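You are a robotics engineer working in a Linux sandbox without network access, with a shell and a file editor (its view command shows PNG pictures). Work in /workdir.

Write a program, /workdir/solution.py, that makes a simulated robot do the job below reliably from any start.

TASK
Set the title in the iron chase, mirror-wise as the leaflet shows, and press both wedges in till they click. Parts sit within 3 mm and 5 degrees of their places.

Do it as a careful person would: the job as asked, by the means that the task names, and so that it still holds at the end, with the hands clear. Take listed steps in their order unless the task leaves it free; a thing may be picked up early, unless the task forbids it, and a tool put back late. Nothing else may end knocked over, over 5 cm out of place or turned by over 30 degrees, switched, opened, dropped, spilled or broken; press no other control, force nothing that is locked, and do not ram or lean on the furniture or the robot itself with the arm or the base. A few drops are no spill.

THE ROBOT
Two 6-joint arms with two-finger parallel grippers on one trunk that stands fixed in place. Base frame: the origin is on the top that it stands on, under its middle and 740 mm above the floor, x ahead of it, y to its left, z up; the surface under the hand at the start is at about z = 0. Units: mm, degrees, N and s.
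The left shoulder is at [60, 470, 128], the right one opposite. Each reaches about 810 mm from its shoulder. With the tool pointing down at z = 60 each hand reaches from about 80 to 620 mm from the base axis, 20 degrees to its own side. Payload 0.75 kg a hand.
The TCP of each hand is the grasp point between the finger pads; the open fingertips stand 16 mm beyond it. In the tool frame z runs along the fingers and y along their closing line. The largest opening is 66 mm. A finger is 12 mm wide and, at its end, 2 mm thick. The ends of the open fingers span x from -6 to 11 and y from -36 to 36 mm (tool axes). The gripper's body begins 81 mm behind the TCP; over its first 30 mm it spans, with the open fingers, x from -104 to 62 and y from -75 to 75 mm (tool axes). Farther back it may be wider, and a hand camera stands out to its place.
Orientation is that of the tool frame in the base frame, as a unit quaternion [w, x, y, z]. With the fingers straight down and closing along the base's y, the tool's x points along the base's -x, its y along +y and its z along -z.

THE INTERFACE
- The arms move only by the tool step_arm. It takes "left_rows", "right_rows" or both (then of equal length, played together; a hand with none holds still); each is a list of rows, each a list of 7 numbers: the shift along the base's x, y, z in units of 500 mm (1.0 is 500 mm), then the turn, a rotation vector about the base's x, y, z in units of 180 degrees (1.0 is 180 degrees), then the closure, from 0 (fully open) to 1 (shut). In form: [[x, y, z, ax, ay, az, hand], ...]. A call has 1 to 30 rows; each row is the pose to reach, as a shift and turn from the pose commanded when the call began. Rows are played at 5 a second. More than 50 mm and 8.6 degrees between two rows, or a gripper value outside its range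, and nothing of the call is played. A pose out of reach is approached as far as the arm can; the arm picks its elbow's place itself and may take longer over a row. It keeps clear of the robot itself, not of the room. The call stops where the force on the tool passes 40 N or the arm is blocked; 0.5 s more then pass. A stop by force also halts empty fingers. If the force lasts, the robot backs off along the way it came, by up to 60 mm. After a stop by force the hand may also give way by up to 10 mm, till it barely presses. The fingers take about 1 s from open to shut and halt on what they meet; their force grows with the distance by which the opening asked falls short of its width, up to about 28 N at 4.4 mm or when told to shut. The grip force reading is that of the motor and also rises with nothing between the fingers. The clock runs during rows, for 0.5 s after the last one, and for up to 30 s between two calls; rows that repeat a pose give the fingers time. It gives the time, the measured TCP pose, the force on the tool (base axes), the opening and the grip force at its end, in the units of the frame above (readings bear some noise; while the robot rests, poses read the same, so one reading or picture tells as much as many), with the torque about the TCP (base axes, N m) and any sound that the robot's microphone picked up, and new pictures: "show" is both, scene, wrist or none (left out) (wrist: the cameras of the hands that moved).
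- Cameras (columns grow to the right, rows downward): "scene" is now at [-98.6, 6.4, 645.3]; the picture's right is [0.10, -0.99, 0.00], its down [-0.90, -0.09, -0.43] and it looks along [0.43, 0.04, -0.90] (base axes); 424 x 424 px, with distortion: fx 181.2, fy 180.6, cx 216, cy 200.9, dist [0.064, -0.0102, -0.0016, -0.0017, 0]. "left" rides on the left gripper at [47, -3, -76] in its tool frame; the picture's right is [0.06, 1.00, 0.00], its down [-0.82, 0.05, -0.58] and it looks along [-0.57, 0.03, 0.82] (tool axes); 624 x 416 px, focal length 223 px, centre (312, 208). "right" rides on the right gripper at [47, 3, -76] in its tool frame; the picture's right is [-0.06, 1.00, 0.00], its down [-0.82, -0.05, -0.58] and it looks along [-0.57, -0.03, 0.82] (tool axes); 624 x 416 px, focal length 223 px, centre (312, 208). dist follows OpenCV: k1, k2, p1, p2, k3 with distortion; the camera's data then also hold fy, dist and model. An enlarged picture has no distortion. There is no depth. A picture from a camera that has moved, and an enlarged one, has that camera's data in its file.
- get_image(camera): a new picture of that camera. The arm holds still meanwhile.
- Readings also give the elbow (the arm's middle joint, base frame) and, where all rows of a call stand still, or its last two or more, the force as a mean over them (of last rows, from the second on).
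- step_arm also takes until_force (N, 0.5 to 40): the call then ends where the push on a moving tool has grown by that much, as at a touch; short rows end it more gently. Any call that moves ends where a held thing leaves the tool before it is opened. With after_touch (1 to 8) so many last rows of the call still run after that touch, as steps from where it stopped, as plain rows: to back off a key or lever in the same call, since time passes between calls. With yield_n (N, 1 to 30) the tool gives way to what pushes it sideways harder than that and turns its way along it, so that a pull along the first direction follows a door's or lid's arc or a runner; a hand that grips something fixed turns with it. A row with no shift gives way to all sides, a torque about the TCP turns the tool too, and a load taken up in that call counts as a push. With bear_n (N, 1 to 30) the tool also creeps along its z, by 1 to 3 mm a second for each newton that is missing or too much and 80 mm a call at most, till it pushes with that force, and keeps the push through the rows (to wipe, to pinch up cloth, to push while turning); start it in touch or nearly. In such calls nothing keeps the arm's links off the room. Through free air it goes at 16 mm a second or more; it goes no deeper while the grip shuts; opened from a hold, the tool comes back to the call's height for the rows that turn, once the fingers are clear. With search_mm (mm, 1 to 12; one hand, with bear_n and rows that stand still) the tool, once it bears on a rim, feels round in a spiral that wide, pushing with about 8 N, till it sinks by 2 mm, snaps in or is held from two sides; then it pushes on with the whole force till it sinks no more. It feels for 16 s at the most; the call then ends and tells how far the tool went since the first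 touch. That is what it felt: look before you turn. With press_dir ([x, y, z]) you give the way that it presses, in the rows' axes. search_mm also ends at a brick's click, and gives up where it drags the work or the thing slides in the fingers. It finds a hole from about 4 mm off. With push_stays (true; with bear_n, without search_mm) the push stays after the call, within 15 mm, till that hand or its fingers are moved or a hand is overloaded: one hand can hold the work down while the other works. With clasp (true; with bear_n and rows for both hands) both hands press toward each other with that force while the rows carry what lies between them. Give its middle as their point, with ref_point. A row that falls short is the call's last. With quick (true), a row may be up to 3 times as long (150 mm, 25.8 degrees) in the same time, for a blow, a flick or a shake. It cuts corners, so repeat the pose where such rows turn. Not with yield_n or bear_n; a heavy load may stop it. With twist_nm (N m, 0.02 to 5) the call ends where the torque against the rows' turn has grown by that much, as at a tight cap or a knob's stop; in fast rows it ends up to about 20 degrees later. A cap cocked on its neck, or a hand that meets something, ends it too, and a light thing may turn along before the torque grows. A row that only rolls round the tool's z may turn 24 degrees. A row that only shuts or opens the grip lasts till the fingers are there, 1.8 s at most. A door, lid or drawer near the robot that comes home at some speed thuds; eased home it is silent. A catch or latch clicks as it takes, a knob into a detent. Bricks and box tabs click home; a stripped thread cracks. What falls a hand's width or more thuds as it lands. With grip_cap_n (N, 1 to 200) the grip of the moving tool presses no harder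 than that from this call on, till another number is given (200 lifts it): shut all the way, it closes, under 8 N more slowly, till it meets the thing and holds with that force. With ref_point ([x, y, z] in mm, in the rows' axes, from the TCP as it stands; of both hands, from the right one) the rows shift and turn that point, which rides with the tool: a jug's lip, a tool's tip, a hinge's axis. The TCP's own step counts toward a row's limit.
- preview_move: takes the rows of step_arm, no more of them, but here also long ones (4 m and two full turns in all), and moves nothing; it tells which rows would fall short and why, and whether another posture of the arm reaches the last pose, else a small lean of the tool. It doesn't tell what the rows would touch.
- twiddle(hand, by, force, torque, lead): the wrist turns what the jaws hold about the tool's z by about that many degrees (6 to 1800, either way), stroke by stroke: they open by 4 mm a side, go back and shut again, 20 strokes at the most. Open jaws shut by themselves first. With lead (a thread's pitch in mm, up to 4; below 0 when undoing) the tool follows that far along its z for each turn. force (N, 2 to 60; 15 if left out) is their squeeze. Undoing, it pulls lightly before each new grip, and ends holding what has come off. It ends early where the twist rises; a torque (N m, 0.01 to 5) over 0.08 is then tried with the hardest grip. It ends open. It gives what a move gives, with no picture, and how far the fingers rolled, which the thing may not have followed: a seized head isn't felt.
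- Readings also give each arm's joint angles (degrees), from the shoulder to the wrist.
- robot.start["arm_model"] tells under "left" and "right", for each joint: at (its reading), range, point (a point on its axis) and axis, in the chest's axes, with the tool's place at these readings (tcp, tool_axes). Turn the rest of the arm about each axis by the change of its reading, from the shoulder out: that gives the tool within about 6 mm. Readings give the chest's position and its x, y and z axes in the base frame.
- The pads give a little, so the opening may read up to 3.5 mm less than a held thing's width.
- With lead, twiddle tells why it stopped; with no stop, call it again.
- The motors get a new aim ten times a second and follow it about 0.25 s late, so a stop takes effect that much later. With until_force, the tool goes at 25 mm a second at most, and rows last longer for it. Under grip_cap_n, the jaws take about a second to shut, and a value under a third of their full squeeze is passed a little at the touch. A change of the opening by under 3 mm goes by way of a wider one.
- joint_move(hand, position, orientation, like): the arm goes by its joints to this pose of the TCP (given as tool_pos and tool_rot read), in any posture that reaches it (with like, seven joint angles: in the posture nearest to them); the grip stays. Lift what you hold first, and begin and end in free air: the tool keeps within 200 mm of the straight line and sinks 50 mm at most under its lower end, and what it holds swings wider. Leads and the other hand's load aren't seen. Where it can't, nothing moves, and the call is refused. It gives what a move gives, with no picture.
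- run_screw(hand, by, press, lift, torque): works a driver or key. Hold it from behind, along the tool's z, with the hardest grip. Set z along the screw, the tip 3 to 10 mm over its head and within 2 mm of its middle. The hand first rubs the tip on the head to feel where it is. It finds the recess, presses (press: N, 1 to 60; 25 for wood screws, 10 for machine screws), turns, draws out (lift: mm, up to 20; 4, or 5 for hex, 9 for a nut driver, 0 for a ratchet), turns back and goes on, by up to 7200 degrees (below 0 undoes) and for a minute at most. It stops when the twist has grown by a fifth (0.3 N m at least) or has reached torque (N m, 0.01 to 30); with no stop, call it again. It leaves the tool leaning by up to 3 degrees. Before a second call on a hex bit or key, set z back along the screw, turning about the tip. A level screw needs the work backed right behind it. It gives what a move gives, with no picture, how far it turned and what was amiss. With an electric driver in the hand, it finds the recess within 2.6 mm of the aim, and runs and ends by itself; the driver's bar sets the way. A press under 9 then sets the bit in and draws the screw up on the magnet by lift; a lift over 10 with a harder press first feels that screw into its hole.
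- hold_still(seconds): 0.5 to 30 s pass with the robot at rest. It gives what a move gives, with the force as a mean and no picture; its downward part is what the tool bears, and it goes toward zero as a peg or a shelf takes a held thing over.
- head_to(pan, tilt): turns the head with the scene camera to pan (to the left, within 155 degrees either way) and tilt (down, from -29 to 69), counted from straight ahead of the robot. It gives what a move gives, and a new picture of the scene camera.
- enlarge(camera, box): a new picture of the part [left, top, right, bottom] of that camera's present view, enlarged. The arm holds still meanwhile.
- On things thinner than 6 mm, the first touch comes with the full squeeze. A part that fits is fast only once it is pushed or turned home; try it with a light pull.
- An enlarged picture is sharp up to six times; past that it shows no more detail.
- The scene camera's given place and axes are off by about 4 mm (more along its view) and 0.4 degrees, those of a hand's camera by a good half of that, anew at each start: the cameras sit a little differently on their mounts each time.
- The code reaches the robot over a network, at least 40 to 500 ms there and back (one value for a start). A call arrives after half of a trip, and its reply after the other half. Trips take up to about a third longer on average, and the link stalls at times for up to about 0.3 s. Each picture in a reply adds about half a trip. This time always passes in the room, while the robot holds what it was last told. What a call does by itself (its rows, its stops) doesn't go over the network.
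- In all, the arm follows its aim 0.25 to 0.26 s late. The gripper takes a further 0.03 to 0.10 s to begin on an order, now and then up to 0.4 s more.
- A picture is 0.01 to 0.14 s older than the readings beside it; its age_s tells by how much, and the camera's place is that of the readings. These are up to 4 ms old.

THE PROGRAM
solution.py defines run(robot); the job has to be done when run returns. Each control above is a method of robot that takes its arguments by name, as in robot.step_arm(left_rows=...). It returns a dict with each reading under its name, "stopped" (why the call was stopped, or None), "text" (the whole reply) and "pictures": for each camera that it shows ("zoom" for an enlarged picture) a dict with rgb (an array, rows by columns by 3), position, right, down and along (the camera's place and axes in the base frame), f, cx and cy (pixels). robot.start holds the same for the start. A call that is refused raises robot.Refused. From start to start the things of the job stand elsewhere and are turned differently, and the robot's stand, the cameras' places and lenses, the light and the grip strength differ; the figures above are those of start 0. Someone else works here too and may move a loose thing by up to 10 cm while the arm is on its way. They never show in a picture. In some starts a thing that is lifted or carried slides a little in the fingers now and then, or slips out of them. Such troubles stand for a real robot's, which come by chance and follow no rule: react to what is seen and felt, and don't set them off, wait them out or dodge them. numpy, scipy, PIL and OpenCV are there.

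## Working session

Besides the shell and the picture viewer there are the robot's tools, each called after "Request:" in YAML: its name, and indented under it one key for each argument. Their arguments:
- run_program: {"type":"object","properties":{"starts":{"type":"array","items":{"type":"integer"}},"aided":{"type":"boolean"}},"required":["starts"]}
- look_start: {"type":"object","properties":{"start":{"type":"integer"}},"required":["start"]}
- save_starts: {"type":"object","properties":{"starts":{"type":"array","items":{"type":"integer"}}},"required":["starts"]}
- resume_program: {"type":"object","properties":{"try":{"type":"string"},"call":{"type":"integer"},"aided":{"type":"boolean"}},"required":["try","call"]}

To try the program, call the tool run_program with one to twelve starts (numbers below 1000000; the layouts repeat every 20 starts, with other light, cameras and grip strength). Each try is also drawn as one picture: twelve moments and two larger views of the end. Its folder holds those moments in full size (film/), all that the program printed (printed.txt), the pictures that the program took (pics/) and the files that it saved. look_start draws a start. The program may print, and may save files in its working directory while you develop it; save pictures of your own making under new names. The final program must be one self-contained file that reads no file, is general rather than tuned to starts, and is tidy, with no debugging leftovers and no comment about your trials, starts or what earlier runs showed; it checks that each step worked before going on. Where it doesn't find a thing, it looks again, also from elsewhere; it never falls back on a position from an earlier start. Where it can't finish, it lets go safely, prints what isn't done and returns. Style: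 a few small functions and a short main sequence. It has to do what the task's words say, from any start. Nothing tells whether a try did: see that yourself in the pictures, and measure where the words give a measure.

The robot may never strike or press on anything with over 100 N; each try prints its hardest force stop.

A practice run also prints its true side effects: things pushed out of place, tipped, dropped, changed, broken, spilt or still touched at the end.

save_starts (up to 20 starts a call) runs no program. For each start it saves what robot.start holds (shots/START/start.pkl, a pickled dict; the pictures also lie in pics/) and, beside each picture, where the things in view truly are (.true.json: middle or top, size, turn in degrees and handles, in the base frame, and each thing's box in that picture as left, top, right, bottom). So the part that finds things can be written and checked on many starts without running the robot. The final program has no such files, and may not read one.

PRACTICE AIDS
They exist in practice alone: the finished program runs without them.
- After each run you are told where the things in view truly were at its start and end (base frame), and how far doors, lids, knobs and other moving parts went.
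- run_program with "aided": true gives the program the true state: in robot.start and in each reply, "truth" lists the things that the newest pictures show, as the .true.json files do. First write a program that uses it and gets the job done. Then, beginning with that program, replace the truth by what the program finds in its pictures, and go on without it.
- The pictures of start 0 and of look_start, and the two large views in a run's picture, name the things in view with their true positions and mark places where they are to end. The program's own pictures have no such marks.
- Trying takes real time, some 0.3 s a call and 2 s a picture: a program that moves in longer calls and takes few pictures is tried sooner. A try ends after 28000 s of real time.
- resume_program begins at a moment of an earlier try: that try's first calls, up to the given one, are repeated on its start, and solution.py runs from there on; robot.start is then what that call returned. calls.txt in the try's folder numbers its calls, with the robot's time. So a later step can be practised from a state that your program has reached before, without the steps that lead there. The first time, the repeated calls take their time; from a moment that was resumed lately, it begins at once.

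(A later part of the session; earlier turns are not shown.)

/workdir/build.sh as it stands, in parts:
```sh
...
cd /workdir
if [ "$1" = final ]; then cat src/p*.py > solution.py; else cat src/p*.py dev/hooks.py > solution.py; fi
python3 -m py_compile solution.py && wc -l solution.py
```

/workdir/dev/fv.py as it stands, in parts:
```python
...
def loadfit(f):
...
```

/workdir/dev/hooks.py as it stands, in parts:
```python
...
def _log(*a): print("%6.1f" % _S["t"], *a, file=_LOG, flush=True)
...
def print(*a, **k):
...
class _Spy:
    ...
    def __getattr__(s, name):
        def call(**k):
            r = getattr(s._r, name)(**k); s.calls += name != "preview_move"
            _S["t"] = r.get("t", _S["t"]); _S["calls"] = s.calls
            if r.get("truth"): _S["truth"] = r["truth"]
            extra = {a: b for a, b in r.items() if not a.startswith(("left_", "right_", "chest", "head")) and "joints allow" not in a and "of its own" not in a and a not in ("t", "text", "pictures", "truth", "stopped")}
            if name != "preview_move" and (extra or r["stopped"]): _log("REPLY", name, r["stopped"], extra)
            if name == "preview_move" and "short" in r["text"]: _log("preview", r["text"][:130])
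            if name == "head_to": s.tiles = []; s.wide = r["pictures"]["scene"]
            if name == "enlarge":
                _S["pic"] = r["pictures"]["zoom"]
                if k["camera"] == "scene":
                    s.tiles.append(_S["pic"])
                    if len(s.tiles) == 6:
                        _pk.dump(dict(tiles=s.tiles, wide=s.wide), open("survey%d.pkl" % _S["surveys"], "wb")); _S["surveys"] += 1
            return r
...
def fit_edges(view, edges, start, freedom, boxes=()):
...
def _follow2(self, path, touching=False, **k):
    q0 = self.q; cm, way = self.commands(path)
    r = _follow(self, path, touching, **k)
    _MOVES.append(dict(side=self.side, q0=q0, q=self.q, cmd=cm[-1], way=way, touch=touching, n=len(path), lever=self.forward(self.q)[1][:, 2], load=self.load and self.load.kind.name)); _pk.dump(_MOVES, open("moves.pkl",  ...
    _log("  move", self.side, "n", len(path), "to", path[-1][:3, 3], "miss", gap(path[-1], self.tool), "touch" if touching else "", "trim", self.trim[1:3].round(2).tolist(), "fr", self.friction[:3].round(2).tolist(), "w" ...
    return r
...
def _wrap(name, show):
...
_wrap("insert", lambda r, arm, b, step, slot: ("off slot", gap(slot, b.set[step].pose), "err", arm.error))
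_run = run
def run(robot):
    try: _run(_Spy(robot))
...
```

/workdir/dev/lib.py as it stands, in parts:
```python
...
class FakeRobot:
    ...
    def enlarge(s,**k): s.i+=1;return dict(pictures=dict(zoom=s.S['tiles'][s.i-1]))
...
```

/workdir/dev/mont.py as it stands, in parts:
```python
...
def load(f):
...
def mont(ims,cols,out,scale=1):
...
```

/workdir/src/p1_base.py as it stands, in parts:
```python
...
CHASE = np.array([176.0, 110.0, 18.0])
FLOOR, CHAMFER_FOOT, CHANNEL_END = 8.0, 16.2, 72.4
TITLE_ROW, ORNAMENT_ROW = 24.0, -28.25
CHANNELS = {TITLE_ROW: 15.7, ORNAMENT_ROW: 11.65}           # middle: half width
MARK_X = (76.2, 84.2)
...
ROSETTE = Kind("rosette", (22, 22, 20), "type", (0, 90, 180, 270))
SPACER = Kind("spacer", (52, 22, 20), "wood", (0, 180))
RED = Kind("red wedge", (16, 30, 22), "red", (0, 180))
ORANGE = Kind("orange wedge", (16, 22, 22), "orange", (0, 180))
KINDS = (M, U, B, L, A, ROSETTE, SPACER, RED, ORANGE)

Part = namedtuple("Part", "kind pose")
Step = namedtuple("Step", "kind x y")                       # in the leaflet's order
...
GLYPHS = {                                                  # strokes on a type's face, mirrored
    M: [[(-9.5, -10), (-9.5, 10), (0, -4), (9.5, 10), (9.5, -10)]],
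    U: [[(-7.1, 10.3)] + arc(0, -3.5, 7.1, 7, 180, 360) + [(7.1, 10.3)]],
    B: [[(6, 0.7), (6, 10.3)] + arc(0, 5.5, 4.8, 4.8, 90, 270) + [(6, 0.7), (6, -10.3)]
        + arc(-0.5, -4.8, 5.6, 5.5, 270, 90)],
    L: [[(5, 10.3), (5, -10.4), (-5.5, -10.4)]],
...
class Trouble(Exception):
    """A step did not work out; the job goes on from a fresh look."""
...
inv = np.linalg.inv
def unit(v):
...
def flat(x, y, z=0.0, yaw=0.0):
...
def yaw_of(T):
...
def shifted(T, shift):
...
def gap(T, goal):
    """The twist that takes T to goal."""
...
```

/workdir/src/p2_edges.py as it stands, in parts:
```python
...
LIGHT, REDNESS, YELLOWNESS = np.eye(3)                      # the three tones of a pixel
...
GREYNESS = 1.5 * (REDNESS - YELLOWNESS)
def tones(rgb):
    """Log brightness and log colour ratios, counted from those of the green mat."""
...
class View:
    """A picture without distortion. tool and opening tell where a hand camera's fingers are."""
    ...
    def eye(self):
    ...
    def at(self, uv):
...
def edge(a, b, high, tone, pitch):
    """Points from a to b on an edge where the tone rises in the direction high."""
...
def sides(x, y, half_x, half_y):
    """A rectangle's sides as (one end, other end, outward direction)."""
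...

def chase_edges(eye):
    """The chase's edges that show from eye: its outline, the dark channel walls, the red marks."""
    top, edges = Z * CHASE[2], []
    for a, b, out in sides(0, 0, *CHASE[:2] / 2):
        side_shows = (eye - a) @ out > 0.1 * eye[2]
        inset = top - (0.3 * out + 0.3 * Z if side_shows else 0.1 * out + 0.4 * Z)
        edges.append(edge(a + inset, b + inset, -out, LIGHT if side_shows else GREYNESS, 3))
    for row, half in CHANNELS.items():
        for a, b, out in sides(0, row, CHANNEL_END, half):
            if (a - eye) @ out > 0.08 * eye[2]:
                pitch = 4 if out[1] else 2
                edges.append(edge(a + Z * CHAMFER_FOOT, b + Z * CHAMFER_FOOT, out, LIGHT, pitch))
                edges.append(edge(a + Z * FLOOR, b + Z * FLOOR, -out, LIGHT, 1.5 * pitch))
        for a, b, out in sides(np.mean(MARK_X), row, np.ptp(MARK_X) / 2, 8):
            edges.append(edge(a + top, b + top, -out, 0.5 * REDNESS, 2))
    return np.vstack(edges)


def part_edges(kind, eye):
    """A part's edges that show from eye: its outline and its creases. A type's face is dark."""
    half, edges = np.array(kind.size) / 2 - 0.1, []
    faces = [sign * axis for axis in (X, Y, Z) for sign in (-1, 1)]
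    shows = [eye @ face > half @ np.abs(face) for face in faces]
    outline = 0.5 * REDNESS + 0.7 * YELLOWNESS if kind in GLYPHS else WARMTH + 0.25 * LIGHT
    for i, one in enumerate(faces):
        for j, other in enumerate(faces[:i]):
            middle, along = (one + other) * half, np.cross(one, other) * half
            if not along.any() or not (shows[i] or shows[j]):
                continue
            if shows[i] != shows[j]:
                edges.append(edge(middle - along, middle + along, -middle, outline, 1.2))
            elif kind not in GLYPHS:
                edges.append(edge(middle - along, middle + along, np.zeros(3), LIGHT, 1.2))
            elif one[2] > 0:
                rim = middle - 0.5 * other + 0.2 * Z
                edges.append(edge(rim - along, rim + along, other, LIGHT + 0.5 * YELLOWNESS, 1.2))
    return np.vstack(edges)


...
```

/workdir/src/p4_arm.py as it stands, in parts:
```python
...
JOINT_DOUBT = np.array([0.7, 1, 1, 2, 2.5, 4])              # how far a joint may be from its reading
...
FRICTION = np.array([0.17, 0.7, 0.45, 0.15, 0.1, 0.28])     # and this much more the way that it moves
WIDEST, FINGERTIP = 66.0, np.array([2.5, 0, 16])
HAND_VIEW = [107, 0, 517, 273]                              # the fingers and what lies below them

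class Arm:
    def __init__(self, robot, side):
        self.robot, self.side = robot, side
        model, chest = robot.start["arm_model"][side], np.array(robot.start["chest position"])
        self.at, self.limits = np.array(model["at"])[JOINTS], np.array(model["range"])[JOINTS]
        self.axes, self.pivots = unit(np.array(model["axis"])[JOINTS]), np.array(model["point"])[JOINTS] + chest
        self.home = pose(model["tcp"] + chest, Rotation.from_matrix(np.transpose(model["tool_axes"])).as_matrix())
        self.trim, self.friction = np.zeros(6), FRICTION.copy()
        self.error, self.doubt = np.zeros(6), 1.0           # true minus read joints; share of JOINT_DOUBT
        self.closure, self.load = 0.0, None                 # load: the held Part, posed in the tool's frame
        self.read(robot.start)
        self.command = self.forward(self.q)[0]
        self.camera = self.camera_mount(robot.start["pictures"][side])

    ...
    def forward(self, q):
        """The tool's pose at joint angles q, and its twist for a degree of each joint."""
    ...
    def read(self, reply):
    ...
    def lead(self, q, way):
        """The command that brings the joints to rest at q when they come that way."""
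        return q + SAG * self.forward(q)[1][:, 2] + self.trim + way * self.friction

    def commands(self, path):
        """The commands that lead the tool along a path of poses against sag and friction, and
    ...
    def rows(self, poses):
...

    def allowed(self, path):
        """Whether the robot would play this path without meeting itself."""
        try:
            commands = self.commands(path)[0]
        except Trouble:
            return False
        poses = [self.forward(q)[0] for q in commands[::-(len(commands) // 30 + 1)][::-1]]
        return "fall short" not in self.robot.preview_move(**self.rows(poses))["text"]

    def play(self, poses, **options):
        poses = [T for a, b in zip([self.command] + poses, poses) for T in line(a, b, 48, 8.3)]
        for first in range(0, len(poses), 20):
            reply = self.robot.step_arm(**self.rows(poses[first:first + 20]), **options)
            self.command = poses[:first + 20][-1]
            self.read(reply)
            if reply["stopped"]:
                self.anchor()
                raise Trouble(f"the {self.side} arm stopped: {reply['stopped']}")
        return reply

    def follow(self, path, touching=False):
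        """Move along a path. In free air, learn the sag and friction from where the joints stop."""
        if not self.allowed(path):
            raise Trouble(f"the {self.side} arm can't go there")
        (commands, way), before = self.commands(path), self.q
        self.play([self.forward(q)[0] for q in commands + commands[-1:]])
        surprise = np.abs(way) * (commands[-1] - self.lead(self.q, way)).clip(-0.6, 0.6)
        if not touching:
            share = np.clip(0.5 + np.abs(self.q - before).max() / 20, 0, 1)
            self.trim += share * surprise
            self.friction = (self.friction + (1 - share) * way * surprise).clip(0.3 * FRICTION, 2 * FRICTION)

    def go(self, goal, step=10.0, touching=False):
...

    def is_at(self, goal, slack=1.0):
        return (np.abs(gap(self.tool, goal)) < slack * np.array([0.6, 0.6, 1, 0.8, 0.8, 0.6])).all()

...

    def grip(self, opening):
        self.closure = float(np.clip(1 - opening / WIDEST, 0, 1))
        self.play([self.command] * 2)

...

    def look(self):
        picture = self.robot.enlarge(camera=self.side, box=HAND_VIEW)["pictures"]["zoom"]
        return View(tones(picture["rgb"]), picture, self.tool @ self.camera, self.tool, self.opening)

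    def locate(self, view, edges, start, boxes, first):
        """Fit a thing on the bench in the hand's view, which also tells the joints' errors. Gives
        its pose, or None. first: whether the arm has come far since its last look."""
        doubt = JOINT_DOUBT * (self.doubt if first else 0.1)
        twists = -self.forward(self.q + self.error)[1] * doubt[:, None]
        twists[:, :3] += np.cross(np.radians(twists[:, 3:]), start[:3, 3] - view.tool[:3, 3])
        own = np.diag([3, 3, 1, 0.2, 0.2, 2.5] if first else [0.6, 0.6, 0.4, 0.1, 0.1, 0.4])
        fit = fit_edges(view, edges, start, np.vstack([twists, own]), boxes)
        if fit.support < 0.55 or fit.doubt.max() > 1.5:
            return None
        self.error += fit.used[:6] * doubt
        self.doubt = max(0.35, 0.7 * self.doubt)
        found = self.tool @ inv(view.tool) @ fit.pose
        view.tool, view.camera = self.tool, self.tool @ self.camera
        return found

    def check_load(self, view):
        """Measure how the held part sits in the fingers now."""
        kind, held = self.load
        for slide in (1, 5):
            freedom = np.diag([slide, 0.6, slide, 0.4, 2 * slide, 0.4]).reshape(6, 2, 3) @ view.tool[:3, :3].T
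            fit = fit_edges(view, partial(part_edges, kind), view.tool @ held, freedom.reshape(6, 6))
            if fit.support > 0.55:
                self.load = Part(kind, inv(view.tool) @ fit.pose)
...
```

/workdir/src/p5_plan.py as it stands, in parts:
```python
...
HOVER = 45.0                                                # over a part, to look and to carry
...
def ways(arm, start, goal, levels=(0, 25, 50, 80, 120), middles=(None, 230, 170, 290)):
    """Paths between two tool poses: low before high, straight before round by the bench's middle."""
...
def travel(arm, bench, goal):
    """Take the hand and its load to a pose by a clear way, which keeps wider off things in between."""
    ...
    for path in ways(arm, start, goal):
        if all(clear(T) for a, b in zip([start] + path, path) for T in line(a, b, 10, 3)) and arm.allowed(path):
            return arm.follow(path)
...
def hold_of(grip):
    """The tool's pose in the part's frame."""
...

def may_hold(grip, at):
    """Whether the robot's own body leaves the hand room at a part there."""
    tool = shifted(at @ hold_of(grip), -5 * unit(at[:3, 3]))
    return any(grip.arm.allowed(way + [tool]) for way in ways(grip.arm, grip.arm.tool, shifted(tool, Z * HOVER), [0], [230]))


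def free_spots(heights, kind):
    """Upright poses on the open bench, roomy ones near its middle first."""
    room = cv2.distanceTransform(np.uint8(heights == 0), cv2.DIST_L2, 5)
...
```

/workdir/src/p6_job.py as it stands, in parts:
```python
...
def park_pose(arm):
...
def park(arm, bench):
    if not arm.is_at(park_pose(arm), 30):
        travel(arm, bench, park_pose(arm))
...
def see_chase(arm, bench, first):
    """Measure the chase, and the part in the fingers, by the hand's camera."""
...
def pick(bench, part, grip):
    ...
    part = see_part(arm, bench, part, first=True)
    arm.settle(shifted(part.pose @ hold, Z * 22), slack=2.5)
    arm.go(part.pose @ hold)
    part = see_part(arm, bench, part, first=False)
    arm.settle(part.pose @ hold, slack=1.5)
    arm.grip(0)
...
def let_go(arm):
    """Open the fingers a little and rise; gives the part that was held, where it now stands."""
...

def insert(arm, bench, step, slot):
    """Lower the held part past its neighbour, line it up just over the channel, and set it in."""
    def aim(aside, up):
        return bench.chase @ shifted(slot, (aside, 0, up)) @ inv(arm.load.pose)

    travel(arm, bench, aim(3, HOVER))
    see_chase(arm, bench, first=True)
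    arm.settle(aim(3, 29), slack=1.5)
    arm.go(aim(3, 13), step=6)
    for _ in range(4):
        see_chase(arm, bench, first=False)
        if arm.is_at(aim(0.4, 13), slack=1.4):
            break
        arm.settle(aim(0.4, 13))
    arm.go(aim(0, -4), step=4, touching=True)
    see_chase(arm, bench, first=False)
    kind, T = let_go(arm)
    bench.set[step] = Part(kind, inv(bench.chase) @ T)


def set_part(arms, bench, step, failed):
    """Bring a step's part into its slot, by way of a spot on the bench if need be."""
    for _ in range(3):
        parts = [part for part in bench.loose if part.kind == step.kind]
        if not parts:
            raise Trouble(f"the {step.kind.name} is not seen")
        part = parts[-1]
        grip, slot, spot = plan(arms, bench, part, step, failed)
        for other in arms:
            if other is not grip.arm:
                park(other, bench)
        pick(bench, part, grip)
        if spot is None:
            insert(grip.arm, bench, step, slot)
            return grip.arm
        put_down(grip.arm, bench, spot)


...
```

View /workdir/pics/m.png

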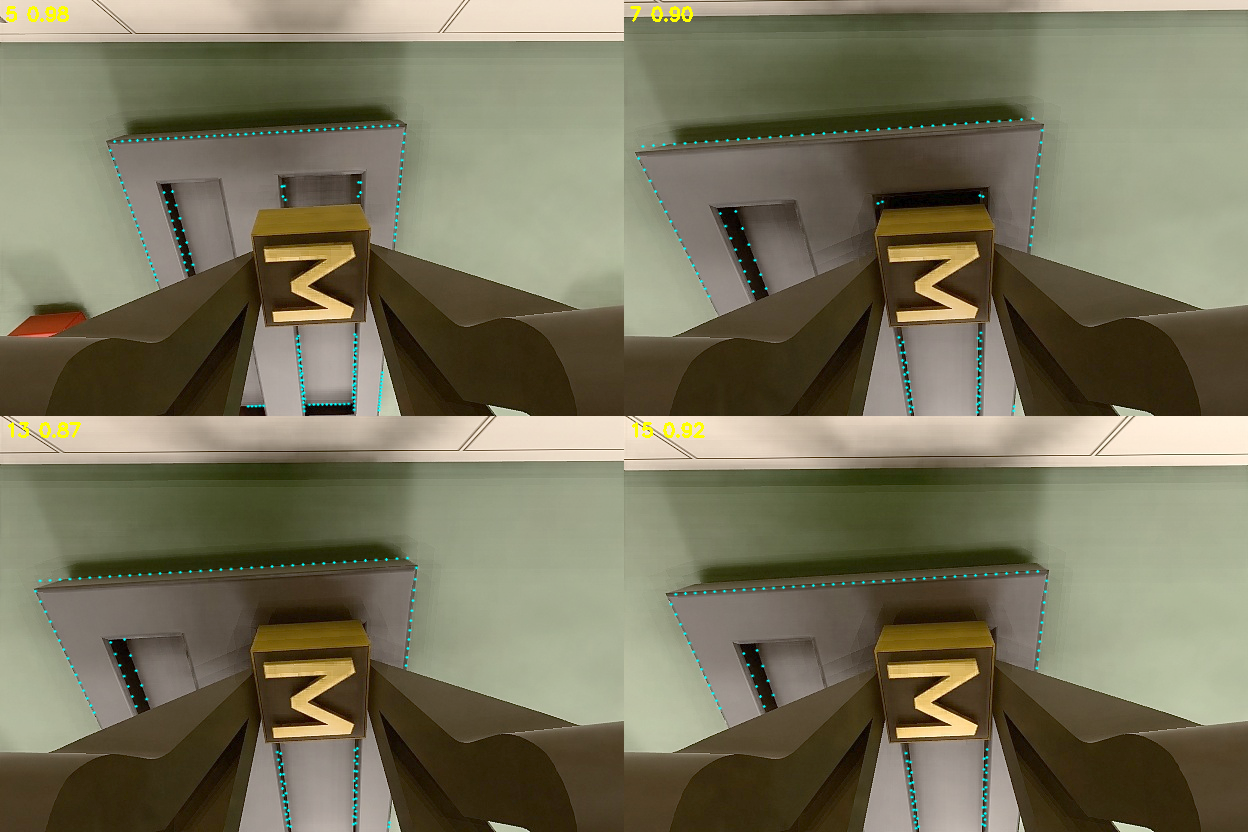

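```bash
cd /workdir; cat > dev/z2.py <<'E'
from fv import *
ims=[]
for n,box in ((5,(90,100,420,260)),(7,(0,100,330,260)),(13,(20,130,350,290)),(5,(200,280,530,416))):
    d=loadfit(f'runs/012_start0/fit{n:03d}.pkl');im=((d['rgb']/255.)**.7*255).astype(np.uint8)
    c=np.zeros((160,330,3),np.uint8);p=im[box[1]:box[3],box[0]:box[2]];c[:len(p),:p.shape[1]]=p
    ims.append(cv2.resize(c,None,fx=2.2,fy=2.2,interpolation=cv2.INTER_CUBIC))
mont(ims,2,'pics/m.png',1)
E
python3 dev/z2.py; ls runs/006_start0 | head -30; cat dev/mont.py
```

```text
calls.txt
film
film.png
left0.pkl
left1.pkl
left10.pkl
left11.pkl
left12.pkl
left13.pkl
left2.pkl
left3.pkl
left4.pkl
left5.pkl
left6.pkl
left7.pkl
left8.pkl
left9.pkl
log.pkl
pics
printed.txt
right0.pkl
right1.pkl
right10.pkl
right11.pkl
right12.pkl
right13.pkl
right2.pkl
right3.pkl
right4.pkl
right5.pkl
import sys,pickle,numpy as np,cv2
from PIL import Image
def load(f):
    if f.endswith('.pkl'): return pickle.load(open(f,'rb'))['pic']['rgb']
    return np.array(Image.open(f).convert('RGB'))
def mont(ims,cols,out,scale=1):
    h=max(i.shape[0] for i in ims);w=max(i.shape[1] for i in ims)
    rows=-(-len(ims)//cols)
    W=np.zeros((rows*h,cols*w,3),np.uint8)
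    for k,i in enumerate(ims): W[k//cols*h:k//cols*h+i.shape[0],k%cols*w:k%cols*w+i.shape[1]]=i
    if scale!=1: W=cv2.resize(W,None,fx=scale,fy=scale,interpolation=cv2.INTER_AREA if scale<1 else cv2.INTER_CUBIC)
    Image.fromarray(W).save(out)
if __name__=='__main__':
    mont([load(f) for f in sys.argv[4:]],int(sys.argv[2]),sys.argv[1],float(sys.argv[3]))
```

View /workdir/pics/m.png

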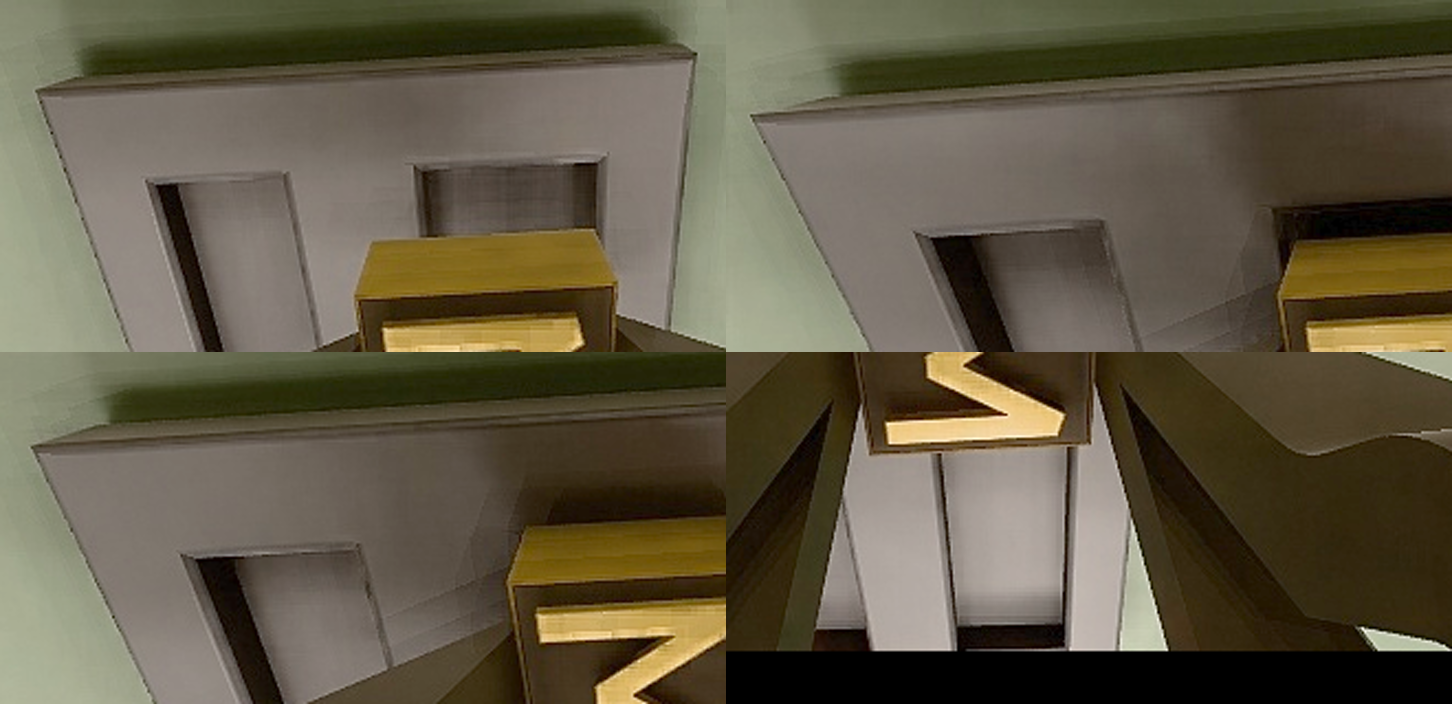

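```bash
cd /workdir; ls runs/007_start7/pics | head -40; ls runs/012_start0/pics | head -20; cat dev/explib.py dev/c2.py
```

```text
000_left.json
000_left.png
000_right.json
000_right.png
000_scene.json
000_scene.png
001_scene.json
001_scene.png
002_zoom.json
002_zoom.png
005_left.json
005_left.png
006_zoom.json
006_zoom.png
011_zoom.json
011_zoom.png
015_zoom.json
015_zoom.png
018_zoom.json
018_zoom.png
020_zoom.json
020_zoom.png
025_zoom.json
025_zoom.png
026_left.json
026_left.png
027_zoom.json
027_zoom.png
028_left.json
028_left.png
039_zoom.json
039_zoom.png
043_zoom.json
043_zoom.png
046_zoom.json
046_zoom.png
048_zoom.json
048_zoom.png
052_zoom.json
052_zoom.png
000_left.json
000_left.png
000_right.json
000_right.png
000_scene.json
000_scene.png
009_scene.json
009_scene.png
010_zoom.json
010_zoom.png
011_zoom.json
011_zoom.png
012_zoom.json
012_zoom.png
013_zoom.json
013_zoom.png
014_zoom.json
014_zoom.png
015_zoom.json
015_zoom.png
import numpy as np, cv2, pickle
from scipy.spatial.transform import Rotation as Rot
LOG=[]
def Rq(q): return Rot.from_quat([q[1],q[2],q[3],q[0]]).as_matrix()
DOWN=np.diag([-1.,1,-1])
def Rz(d): return Rot.from_euler('z',d,degrees=True).as_matrix()
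class A:
    def __init__(s,robot,side):
        s.r=robot;s.side=side;s.upd(robot.start);s.g=0.
        s.cp=s.p.copy();s.cR=s.R.copy()
    def upd(s,r):
        s.last=r;s.p=np.array(r[s.side+'_tool_pos']);s.R=Rq(r[s.side+'_tool_rot']);s.q=r[s.side+'_joint angles'];s.f=r[s.side+'_wrist_force']
    def go(s,p,R=None,g=None,step=30,hold=0,tag='',**kw):
        p=np.array(p,float);R=s.cR if R is None else R
        if g is not None:s.g=g
        d=p-s.cp;w=Rot.from_matrix(R@s.cR.T).as_rotvec(degrees=True)
        n=int(max(1,np.ceil(np.linalg.norm(d)/step),np.ceil(np.linalg.norm(w)/8)))
        rows=[[*(d*k/n/500),*(w*k/n/180),s.g] for k in list(range(1,n+1))+[n]*hold]
        r=s.r.step_arm(**{s.side+'_rows':rows},**kw)
        s.cp=p;s.cR=R;s.upd(r)
        e=Rot.from_matrix(s.R@R.T).as_rotvec(degrees=True)
        if tag: print(tag,'t',r['t'],'cmd',p.round(1),'err',(s.p-p).round(1),e.round(1),'F',s.f,'w',r[s.side+'_grip_width'],r['stopped'])
        LOG.append(dict(tag=tag,side=s.side,cp=p,cR=R,r={k:v for k,v in r.items() if k!='pictures'}))
        return r
    def snap(s,name,box=None,cam=None):
        cam=cam or s.side
        z=s.r.enlarge(camera=cam,box=box)['pictures']['zoom'] if box else s.r.get_image(camera=cam)['pictures'][cam]
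        pickle.dump(dict(pic=z,r={k:v for k,v in s.last.items() if k!='pictures'}),open(name+'.pkl','wb'))
        return z
def scene_zoom(robot,p,X,h,name):
    d=np.array(X)-p['position']
    c=np.array([d@p['right'],d@p['down'],d@p['along']])
    u,v=p['cx']+p['f']*c[0]/c[2],p['cy']+p['f']*c[1]/c[2]
    z=robot.enlarge(camera='scene',box=[int(u-h),int(v-h),int(u+h),int(v+h)])['pictures']['zoom']
    pickle.dump(dict(pic=z),open(name+'.pkl','wb'))
from fv import *
from scipy.optimize import least_squares
exec(open('dev/c1.py').read().split('for h in')[0].split('from fv import *')[1])
def resid(v,E,T):
    slope,off,st,ax=edge_profiles(v,lambda e:E,T,np.eye(6)*.1,())
    wh,wo=edge_peaks(off,st);w=wo/(1+(wh/4)**2);k=w.argmax(1);r=np.arange(len(k))
    return wh[r,k],wo[r,k]
names=['letter a type','letter m type','letter b type','rosette type','letter u type','letter l type']
for h in(19,19.5,20,20.5,21,22):
  o=[]
  for i,(n,k) in enumerate(zip(names,(A,M,B,ROSETTE,U,L))):
    p=pickle.load(open(f'runs/005_start7/s{i}.pkl','rb'))['pic'];v=View(tones(p['rgb']),p,camera_pose(p));t=T7[n];P=flat(*t['centre'][:2],11,t['yaw'])
    f=fit_edges(v,lambda e:model(k,e,h,.6,.1),P,np.diag([3,3,.1,.1,.1,1.5]))
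    E=model(k,moved(inv(f.pose),v.eye),h,.6,.1);r,w=resid(v,E,f.pose)
    o.append('%.2f'%np.sqrt(np.average(r.clip(-2,2)**2,weights=w)))
  print(h,o)
# per-edge residuals (px) in the hand pictures
for n,k,v,P in D:
    h=20;f=fit_edges(v,lambda e:model(k,e,h,.6,.1),P,np.diag([4,4,4,2,2,3]));f=fit_edges(v,lambda e:model(k,e,h,.6,.1),f.pose,np.diag([1,1,1,3,3,1]))
    E=model(k,moved(inv(f.pose),v.eye),h,.6,.1);E=E[v.sees(moved(f.pose,E[:,:3]))];r,w=resid(v,E,f.pose)
    P3=moved(f.pose,E[:,:3]);uv=v.project(P3);al=unit(v.project(P3+.1*E[:,3:6]@f.pose[:3,:3].T)-uv);ac=al[:,::-1]*(1,-1)
    sg=np.sign(((uv-v.project(f.pose[:3,3]))*ac).sum(1));key=[tuple(np.sign(np.round(e[:3]*(1-abs(e[3:6])))*(np.sign(moved(inv(f.pose),v.eye)[0]),1,1)).astype(int)) for e in E]
    print(n,'px/mm %.1f'%(v.lens['f']/np.linalg.norm(v.eye-f.pose[:3,3])),' '.join('%s:%+.1f(%.1f)'%(''.join('-0+'[c+1] for c in kk),np.median((r*sg)[m]),np.median(w[m])) for kk in sorted(set(key)) for m in [np.array([a==kk for a in key])]))
```

```bash
cd /workdir; python3 dev/mont.py pics/m.png 2 1 runs/007_start7/pics/026_left.png runs/007_start7/pics/028_left.png; python3 - <<'E'
import pickle
d=pickle.load(open('/workdir/runs/012_start0/survey0.pkl','rb'));print(d['tiles'][0]['rgb'].shape,d['tiles'][0].keys())
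E
cat runs/012_start0/pics/016_zoom.json 2>/dev/null | head -c 600; ls runs/012_start0/pics | sed -n 20,30p
```

```text
(424, 424, 3) dict_keys(['position', 'right', 'down', 'along', 'f', 'cx', 'cy', 'age_s', 'rgb'])
015_zoom.png
025_zoom.json
025_zoom.png
031_zoom.json
031_zoom.png
038_zoom.json
038_zoom.png
044_zoom.json
044_zoom.png
057_zoom.json
057_zoom.png
```

View /workdir/pics/m.png

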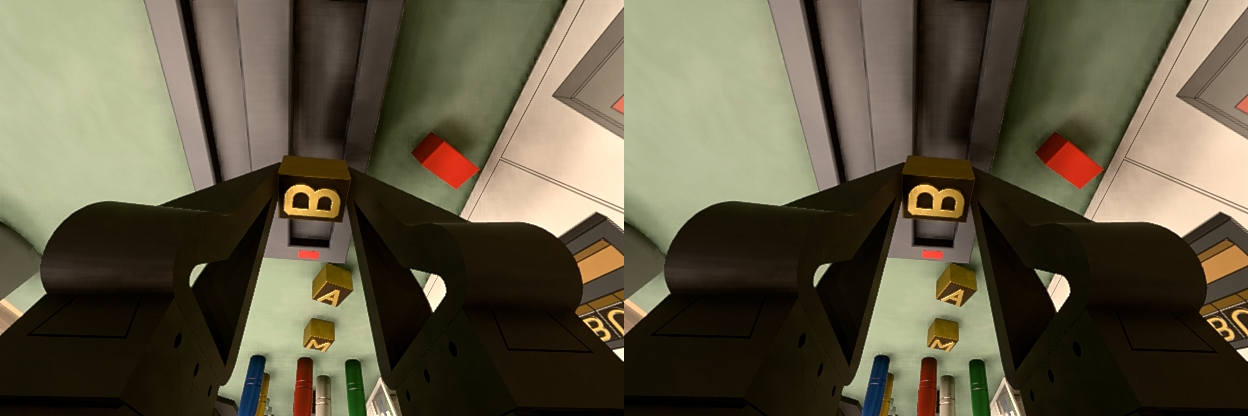

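```bash
cd /workdir; python3 - <<'E'
import re
s=open('src/p2_edges.py').read()
old=s[s.index('def chase_edges(eye):'):s.index('def part_edges(kind, eye):')]
new='''def chase_edges(eye):
    """The chase's edges that show from eye: its outline, the dark channel walls, the red marks."""
    top, edges = Z * CHASE[2], []
    for a, b, out in sides(0, 0, *CHASE[:2] / 2):
        if (eye - a) @ out > 0.1 * eye[2]:
            inset = top - 0.3 * out - 0.3 * Z
            edges += [edge(a + inset, b + inset, -out, LIGHT + GREYNESS, 3), edge(a, b, 0 * out, LIGHT, 4)]
        else:
            inset = top - 0.1 * out - 0.4 * Z
            edges.append(edge(a + inset, b + inset, -out, GREYNESS, 3))
    for row, half in CHANNELS.items():
        for a, b, out in sides(0, row, CHANNEL_END, half):
            slant, pitch = (a - eye) @ out / eye[2], 4 if out[1] else 2
            if slant > 0.08 or out[0] and slant > -0.6:
                edges.append(edge(a + Z * CHAMFER_FOOT, b + Z * CHAMFER_FOOT, out, LIGHT, pitch))
            if slant > 0.08:
                edges.append(edge(a + Z * FLOOR, b + Z * FLOOR, -out, LIGHT, 1.5 * pitch))
        for a, b, out in sides(np.mean(MARK_X), row, np.ptp(MARK_X) / 2, 8):
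            edges.append(edge(a + top, b + top, -out, 0.5 * REDNESS, 2))
    return np.vstack(edges)


'''
open('src/p2_edges.py','w').write(s.replace(old,new))
E
python3 dev/fv.py 012_start0 5 7 13 15 -r; cat dev/t4.py; cat dev/f2.py | head -40
```

```text
5 0.9634146341463414 [0.14 0.12 0.26] [ 0.35 -5.32 -5.11 -0.78 -1.03 -0.51]
7 0.835820895522388 [0.1  0.11 0.26] [ 0.25 -0.19  0.19  0.01 -0.04  0.13]
13 0.8481012658227848 [0.1  0.11 0.29] [-2.41 -0.1   0.01 -0.08  0.35  0.17]
15 0.8607594936708861 [0.1  0.12 0.29] [-2.31 -0.14 -0.07 -0.1   0.34  0.08]
from fv import *
G=[]
for s in range(20):
    class R: start=pickle.load(open(f'shots/{s}/start.pkl','rb'))
    for side in('left','right'):
        a=Arm(R,side);G.append(np.r_[a.camera[:3,3]-(inv(a.tool)@camera_pose(R.start['pictures'][side]))[:3,3],a.camera[:3,3]*(1,1 if side=='left' else -1,1)])
G=np.array(G);print(G.mean(0),G.std(0),(abs(G[:,:3]).max(1)<1e-6).sum())
from lib import *
from scipy.optimize import least_squares
d=pickle.load(open('runs/005_start7/f0.pkl','rb'));p=d['pic'];cam=inv(read_pose(d['r'],'left'))@camera_pose(p);v=View(None,p,cam)
px=lambda x,y:np.array([(x+124+.5)/2-.5,(y+200+.5)/2-.5])
# (w, side, A, B, outer, inner)
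obs=[(33,-1,(206,133),(217,214),(0,182),(107,498)),(33,1,(804,172),(783,246),(1000,237),(863,498)),
(16.6,-1,(359,142),(361,222),(0,257),(288,498)),(16.6,1,(656,161),(644,240),(1000,305),(697,498)),
(.1,-1,None,None,(145,333),(478,498)),(.1,1,None,None,(900,372),(516,498))]
def res(x):
    y0,xa,ya,za,xb,xo,yo,xi,yi=x;r=[]
    for w,s,A_,B_,O,I in obs:
        P=lambda X_,Y_,Z_:v.project(np.array([X_,y0+s*(w+Y_),Z_]))
        if A_: r+=[*(P(xa,ya,za)-px(*A_)),*(P(xb,ya,za)-px(*B_))]
        for a,b,c in((P(xa,ya+1.5,za),P(xo,yo,-20),px(*O)),(P(xb,ya,za),P(xi,yi,-20),px(*I))):
            t=unit(b-a);r.append(t[0]*(c-a)[1]-t[1]*(c-a)[0])
    return np.array(r)
o=least_squares(res,[0,5,0,16,-5,10,20,-6,2]);print(o.x,np.abs(o.fun).max(),o.fun.std())
y0,xa,ya,za,xb,xo,yo,xi,yi=o.x
def finger_edges(opening,eye):
    E=[]
    for s in(-1,1):
        P=lambda X_,Y_,Z_:np.array([X_,s*(opening/2+Y_),Z_])
        E+=[edge(P(xa,ya+1.5,za),P(xo,yo,-20),X+s*Y,LIGHT,1),edge(P(xa,ya,za),P(xb,ya,za),-s*Y,LIGHT,.5),edge(P(xb,ya,za),P(xi,yi,-20),-s*Y,LIGHT,1)]
    return np.vstack(E)
G=[];ims=[]
for s in range(20):
    st=pickle.load(open(f'shots/{s}/start.pkl','rb'))
    for side in('left','right'):
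        p=st['pictures'][side];T=read_pose(st,side);v=View(tones(p['rgb']),p,inv(T)@camera_pose(p));e=partial(finger_edges,66.)
        f=fit_edges(v,e,np.eye(4),np.diag([2.5,2.5,3,.2,.2,.2]));G.append(np.r_[f.pose[:3,3],f.support,f.doubt,st[side+'_grip_width'],v.eye])
        if s<3: ims.append(draw(p['rgb'].copy(),v,e,f.pose)[100:330,100:524])
G=np.array(G);print(G[:8]);print(G.mean(0),G.std(0),G[:,3].min());print(np.corrcoef(G[:,[0,1,2,7,8,9,10]].T)[:3])
mont(ims,3,'pics/m.png')
```

View /workdir/pics/m.png

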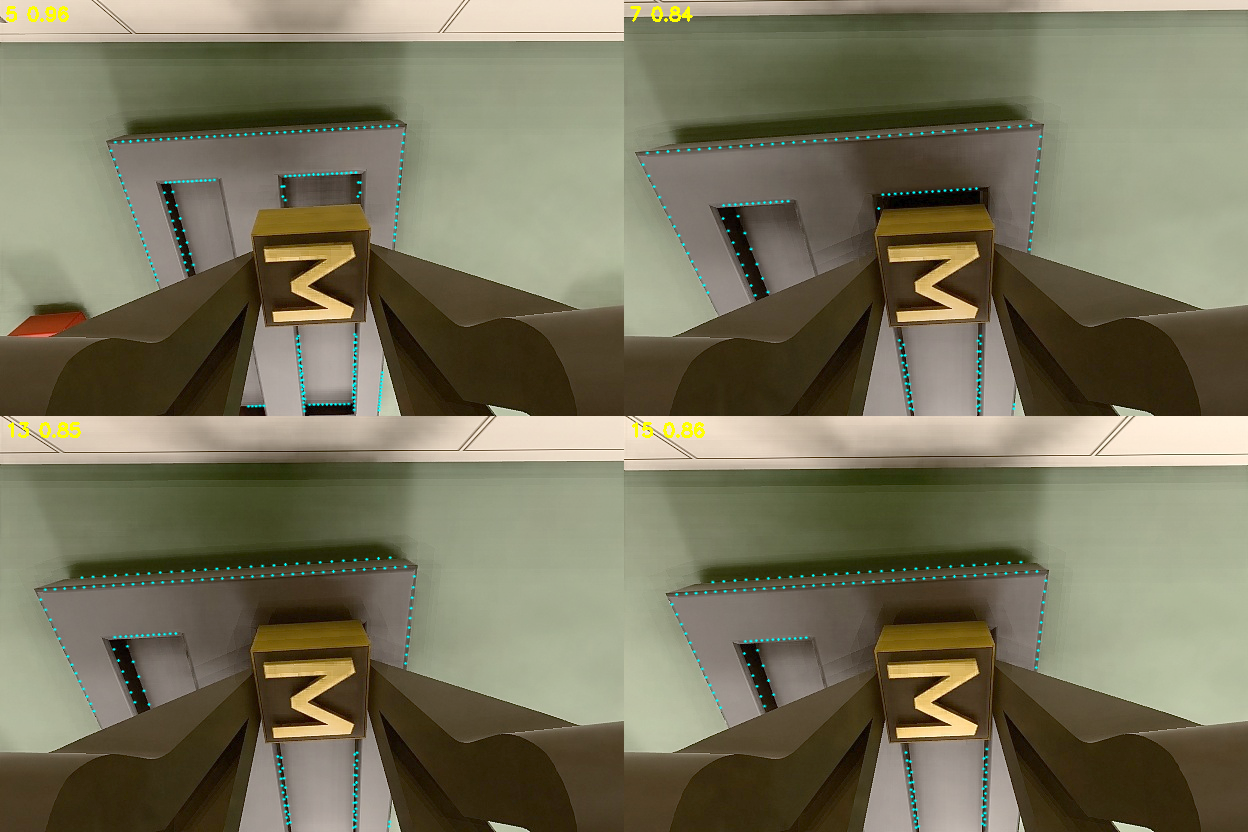

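```bash
cd /workdir; python3 - <<'E'
def sub(f,a,b,new):
    s=open(f).read();i=s.index(a);j=s.index(b,i) if b else len(s);open(f,'w').write(s[:i]+new+s[j:])
def rep(f,a,b):
    s=open(f).read();assert a in s,a;open(f,'w').write(s.replace(a,b))
open('dev/ed.py','w').write('''def sub(f,a,b,new):
    f='/workdir/'+f;s=open(f).read();i=s.index(a);j=s.index(b,i+1) if b else len(s);open(f,'w').write(s[:i]+new+s[j:])
def rep(f,a,b):
    f='/workdir/'+f;s=open(f).read();assert a in s,a;open(f,'w').write(s.replace(a,b))
''')
rep('src/p2_edges.py','> 0.1 * eye[2]:\n            inset','> 0.06 * eye[2]:\n            inset')
sub('src/p1_base.py','STEPS = ','\n\ndef arc','''STEPS = (Step(M, -57.6, TITLE_ROW), Step(U, -30.2, TITLE_ROW), Step(B, -5.8, TITLE_ROW),
         Step(L, 16.6, TITLE_ROW), Step(A, 41.0, TITLE_ROW), Step(RED, 63.8, TITLE_ROW),
         Step(SPACER, -46.1, ORNAMENT_ROW), Step(ROSETTE, -8.9, ORNAMENT_ROW),
         Step(SPACER, 28.3, ORNAMENT_ROW), Step(ORANGE, 63.8, ORNAMENT_ROW))
''')
A='src/p4_arm.py'
rep(A,'HAND_VIEW = [107, 0, 517, 273]   ','HAND_VIEW = [84, 0, 540, 304]    ')
rep(A,'self.trim, self.friction = np.zeros(6), FRICTION.copy()','self.trim, self.looked_from = np.zeros(6), np.zeros(3)')
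rep(A,'way * self.friction\n\n','way * FRICTION\n\n')
sub(A,'    def allowed(self','    def play(','''    def objection(self, path):
        """Why the robot would not play this path, or None."""
        try:
            commands = self.commands(path)[0]
        except Trouble as trouble:
            return str(trouble)
        poses = [self.forward(q)[0] for q in commands[::-(len(commands) // 30 + 1)][::-1]]
        text = self.robot.preview_move(**self.rows(poses))["text"]
        return text if "fall short" in text else None

''')
sub(A,'    def follow(self','    def go(','''    def follow(self, path, touching=False):
        """Move along a path. In free air, learn the sag from where the joints stop."""
        if self.objection(path):
            raise Trouble(f"the {self.side} arm can't go there")
        (commands, way), before = self.commands(path), self.q
        self.play([self.forward(q)[0] for q in commands + commands[-1:]])
        if not touching:
            share = min(0.25 + np.abs(self.q - before)[1:3].max() / 50, 0.7)
            self.trim += share * np.abs(way) * (commands[-1] - self.lead(self.q, way)).clip(-0.8, 0.8)

''')
sub(A,'    def is_at(','    def grip(','''    def is_at(self, goal, slack):
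        """Whether the tool is within slack mm of a pose, and about as near in degrees."""
        return (np.abs(gap(self.tool, goal)) < slack * np.array([1, 1, 1.5, 1, 1, 0.8])).all()

    def settle(self, goal, slack):
        for _ in range(4):
            if not self.is_at(goal, slack):
                self.go(goal)

''')
sub(A,'    def look(self','    def check_load(','''    def look(self):
        picture = self.robot.enlarge(camera=self.side, box=HAND_VIEW)["pictures"]["zoom"]
        return View(tones(picture["rgb"]), picture, self.tool @ self.camera, self.tool, self.opening)

    def locate(self, view, edges, start, boxes, first):
        """Fit a thing on the bench in the hand's view, which also tells the joints' errors. Gives
        its pose, or None. first: whether the last look was at something else."""
        way = np.linalg.norm(view.tool[:3, 3] - self.looked_from)
        doubt = JOINT_DOUBT * (self.doubt if first else 0.1 + way / 600)
        twists = -self.forward(self.q + self.error)[1] * doubt[:, None]
        twists[:, :3] += np.cross(np.radians(twists[:, 3:]), start[:3, 3] - view.tool[:3, 3])
        own = np.diag([3, 3, 1, 0.2, 0.2, 2.5] if first else [0.6, 0.6, 0.4, 0.1, 0.1, 0.4])
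        fit = fit_edges(view, edges, start, np.vstack([twists, own]), boxes)
        if fit.support < 0.55 or first and fit.doubt.max() > 1.5:
            return None
        self.error += fit.used[:6] * doubt
        self.doubt, self.looked_from = max(0.35, 0.7 * self.doubt), view.tool[:3, 3]
        found = self.tool @ inv(view.tool) @ fit.pose
        view.tool, view.camera = self.tool, self.tool @ self.camera
        return found

''')
P='src/p5_plan.py'
rep(P,'and arm.allowed(path):','and not arm.objection(path):')
sub(P,'def may_hold(','def free_spots','''def may_hold(grip, at):
    """Whether the robot's own body leaves the hand room at a part there; the other arm will make way."""
    tool = shifted(at @ hold_of(grip), -5 * unit(at[:3, 3]))
    objections = (grip.arm.objection(way + [tool]) for way in ways(grip.arm, grip.arm.tool, shifted(tool, Z * HOVER), [0], [230]))
    return any(not why or "other arm" in why for why in objections)


''')
J='src/p6_job.py'
rep(J,'arm.is_at(park_pose(arm), 30)','arm.is_at(park_pose(arm), 20)')
rep(J,'Z * 22), slack=2.5)','Z * 22), slack=2)')
rep(J,'hold, slack=1.5)','hold, slack=1.3)')
sub(J,'def insert(','def set_part(','''def insert(arm, bench, step, slot):
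    """Lower the held part past its neighbour and into the channel, then slide it to its place."""
    def aim(aside, up):
        return bench.chase @ shifted(slot, (aside, 0, up)) @ inv(arm.load.pose)

    def miss():
        return gap(slot, inv(bench.chase) @ arm.tool @ arm.load.pose)

    facing = np.sign((slot @ inv(arm.load.pose))[0, 0])
    travel(arm, bench, aim(facing * max(40 - facing * step.x, 0), HOVER))
    see_chase(arm, bench, first=True)
    arm.settle(aim(4, 33), slack=2)
    arm.go(aim(4, 14), step=6)
    see_chase(arm, bench, first=False)
    aside = 0 if step.kind in WEDGES else 3
    for attempt in range(5):
        arm.settle(aim(aside, 14), slack=1.2)
        arm.go(aim(aside, -4 - 2 * attempt), step=4, touching=True)
        see_chase(arm, bench, first=False)
        if miss()[2] < 6:
            break
    else:
        raise Trouble(f"the {step.kind.name} does not go into its channel")
    for _ in range(3):
        if abs(miss()[0]) > 1 and aside:
            arm.go(aim(0, -1), touching=True)
    if step.kind in WEDGES:
        wedge_test(arm, bench, aim, miss)
    kind, T = let_go(arm)
    bench.set[step] = Part(kind, inv(bench.chase) @ T)


def wedge_test(arm, bench, aim, miss):
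    pass


''')
rep('src/p1_base.py','ROSETTE, SPACER, RED, ORANGE)\n','ROSETTE, SPACER, RED, ORANGE)\nWEDGES = (RED, ORANGE)\n')
H='dev/hooks.py'
rep(H,', "fr", self.friction[:3].round(2).tolist()','')
rep(H,'_run = run\n','''def _true(name, near=None):
    c = [t for t in _S["truth"] or [] if t["name"] == name]
    if near is not None: c.sort(key=lambda t: np.linalg.norm(np.array(t["centre"]) - near))
    return c and flat(*c[0]["centre"], c[0].get("yaw", 0))
_NAME = {M: 'letter m type', U: 'letter u type', B: 'letter b type', L: 'letter l type', A: 'letter a type', ROSETTE: 'rosette type', SPACER: 'wooden spacer', RED: 'red wedge', ORANGE: 'orange wedge'}
def _seen(r, arm, bench, *a):
    if not arm.load: return ""
    T = arm.tool @ arm.load.pose; rel = inv(bench.chase) @ T
    c, p = _true("iron chase"), _true(_NAME[arm.load.kind], T[:3, 3]); out = "est %s yaw %.1f" % (rel[:3, 3], yaw_of(rel))
    if len(c) and len(p): t = inv(c) @ p; out += " true %s yaw %.1f" % (t[:3, 3] + Z * (9 - 1.5 * (arm.load.kind in GLYPHS)), yaw_of(t))
    return out
_wrap("see_chase", _seen)
_run = run
''')
rep(H,'            if name == "enlarge":\n','            if name == "enlarge":\n                if not _S.get("keys"): _S["keys"] = 1; _log("enlarge keys", list(r))\n')
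E
./build.sh; python3 -c "
import json;print(json.load(open('/workdir/shots/0/pics/000_scene.true.json'))['things'][:3])"
```

```text
1129 solution.py
[{'name': 'iron chase', 'centre': [301.0, 1.0, 9.0], 'size': [176.0, 110.0, 18.0], 'yaw': -178.0, 'tilt': 0, 'foot_top_z': [0.0, 18.0], 'box': [211, 161, 240, 200]}, {'name': 'letter m type', 'centre': [206.0, -116.0, 12.0], 'size': [29.0, 30.0, 23.0], 'yaw': 74.0, 'tilt': 0, 'foot_top_z': [0.0, 23.0], 'box': [249, 197, 260, 208]}, {'name': 'letter u type', 'centre': [103.0, 127.0, 12.0], 'size': [25.0, 30.0, 23.0], 'yaw': -96.0, 'tilt': 0, 'foot_top_z': [0.0, 23.0], 'box': [183, 216, 193, 227]}]
```

Request:
run_program:
  starts: [0]
  aided: true

```text
start 0: the program ran to its end; ended at 213 s after 144 calls; force stops 0; side effects: none; picture: runs/014_start0/film.png
truly, at the start (base frame, mm): iron chase middle [301.0, 1.0, 9.0], turned -178.0 degrees; letter m type middle [206.0, -116.0, 12.0], turned 74.0 degrees; letter u type middle [103.0, 127.0, 12.0], turned -96.0 degrees; letter b type middle [405.0, -217.0, 12.0], turned -53.0 degrees; letter l type middle [172.0, 89.0, 12.0], turned -72.0 degrees; letter a type middle [311.0, 399.0, 12.0], turned -150.0 degrees; rosette type middle [148.0, 17.0, 12.0], turned -90.0 degrees; wooden spacer middle [321.0, 187.0, 10.0], turned -51.0 degrees; wooden spacer middle [284.0, -178.0, 10.0], turned -70.0 degrees; red wedge middle [291.0, 125.0, 11.0], turned 5.0 degrees; orange wedge middle [464.0, 316.0, 11.0], turned 173.0 degrees; title leaflet middle [476.0, 41.0, 147.0], turned -90.0 degrees; green handle middle [375.0, -275.0, 45.0], turned -90.0 degrees; red handle middle [305.0, -275.0, 45.0], turned -90.0 degrees; blue handle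 middle [235.0, -275.0, 45.0], turned -90.0 degrees; white handle middle [335.0, -340.0, 45.0], turned -90.0 degrees
truly, at the end (base frame, mm): iron chase middle [301.0, 1.0, 9.0], turned -178.0 degrees; letter m type middle [359.0, -20.0, 20.0], turned -178.0 degrees; letter u type middle [330.0, -23.0, 20.0], turned -178.0 degrees; letter b type middle [405.0, -217.0, 12.0], turned -53.0 degrees; letter l type middle [172.0, 89.0, 12.0], turned -72.0 degrees; letter a type middle [311.0, 399.0, 12.0], turned -150.0 degrees; rosette type middle [148.0, 17.0, 12.0], turned -90.0 degrees; wooden spacer middle [321.0, 187.0, 10.0], turned -51.0 degrees; wooden spacer middle [284.0, -178.0, 10.0], turned -70.0 degrees; red wedge middle [291.0, 125.0, 11.0], turned 5.0 degrees; orange wedge middle [464.0, 316.0, 11.0], turned 173.0 degrees; iron tool stand middle [310.0, -520.0, 17.0], turned -90.0 degrees; ferrule middle [225.0, -465.0, 7.0], turned -90.0 degrees; ferrule middle [225.0, -520.0, 7.0], turned -90.0 degrees; tool leaflet middle [481.0, -520.0, 147.0], turned -90.0 degrees; yellow handle middle [235.0, -340.0, 45.0], turned -90.0 degrees
to do: 10
Looking again: no way to bring the letter B to its place
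to do: 8
Looking again: no way to bring the letter B to its place
to do: 8
Looking again: no way to bring the letter B to its place
to do: 8
Looking again: no way to bring the letter B to its place
to do: 8
Looking again: no way to bring the letter B to its place
```

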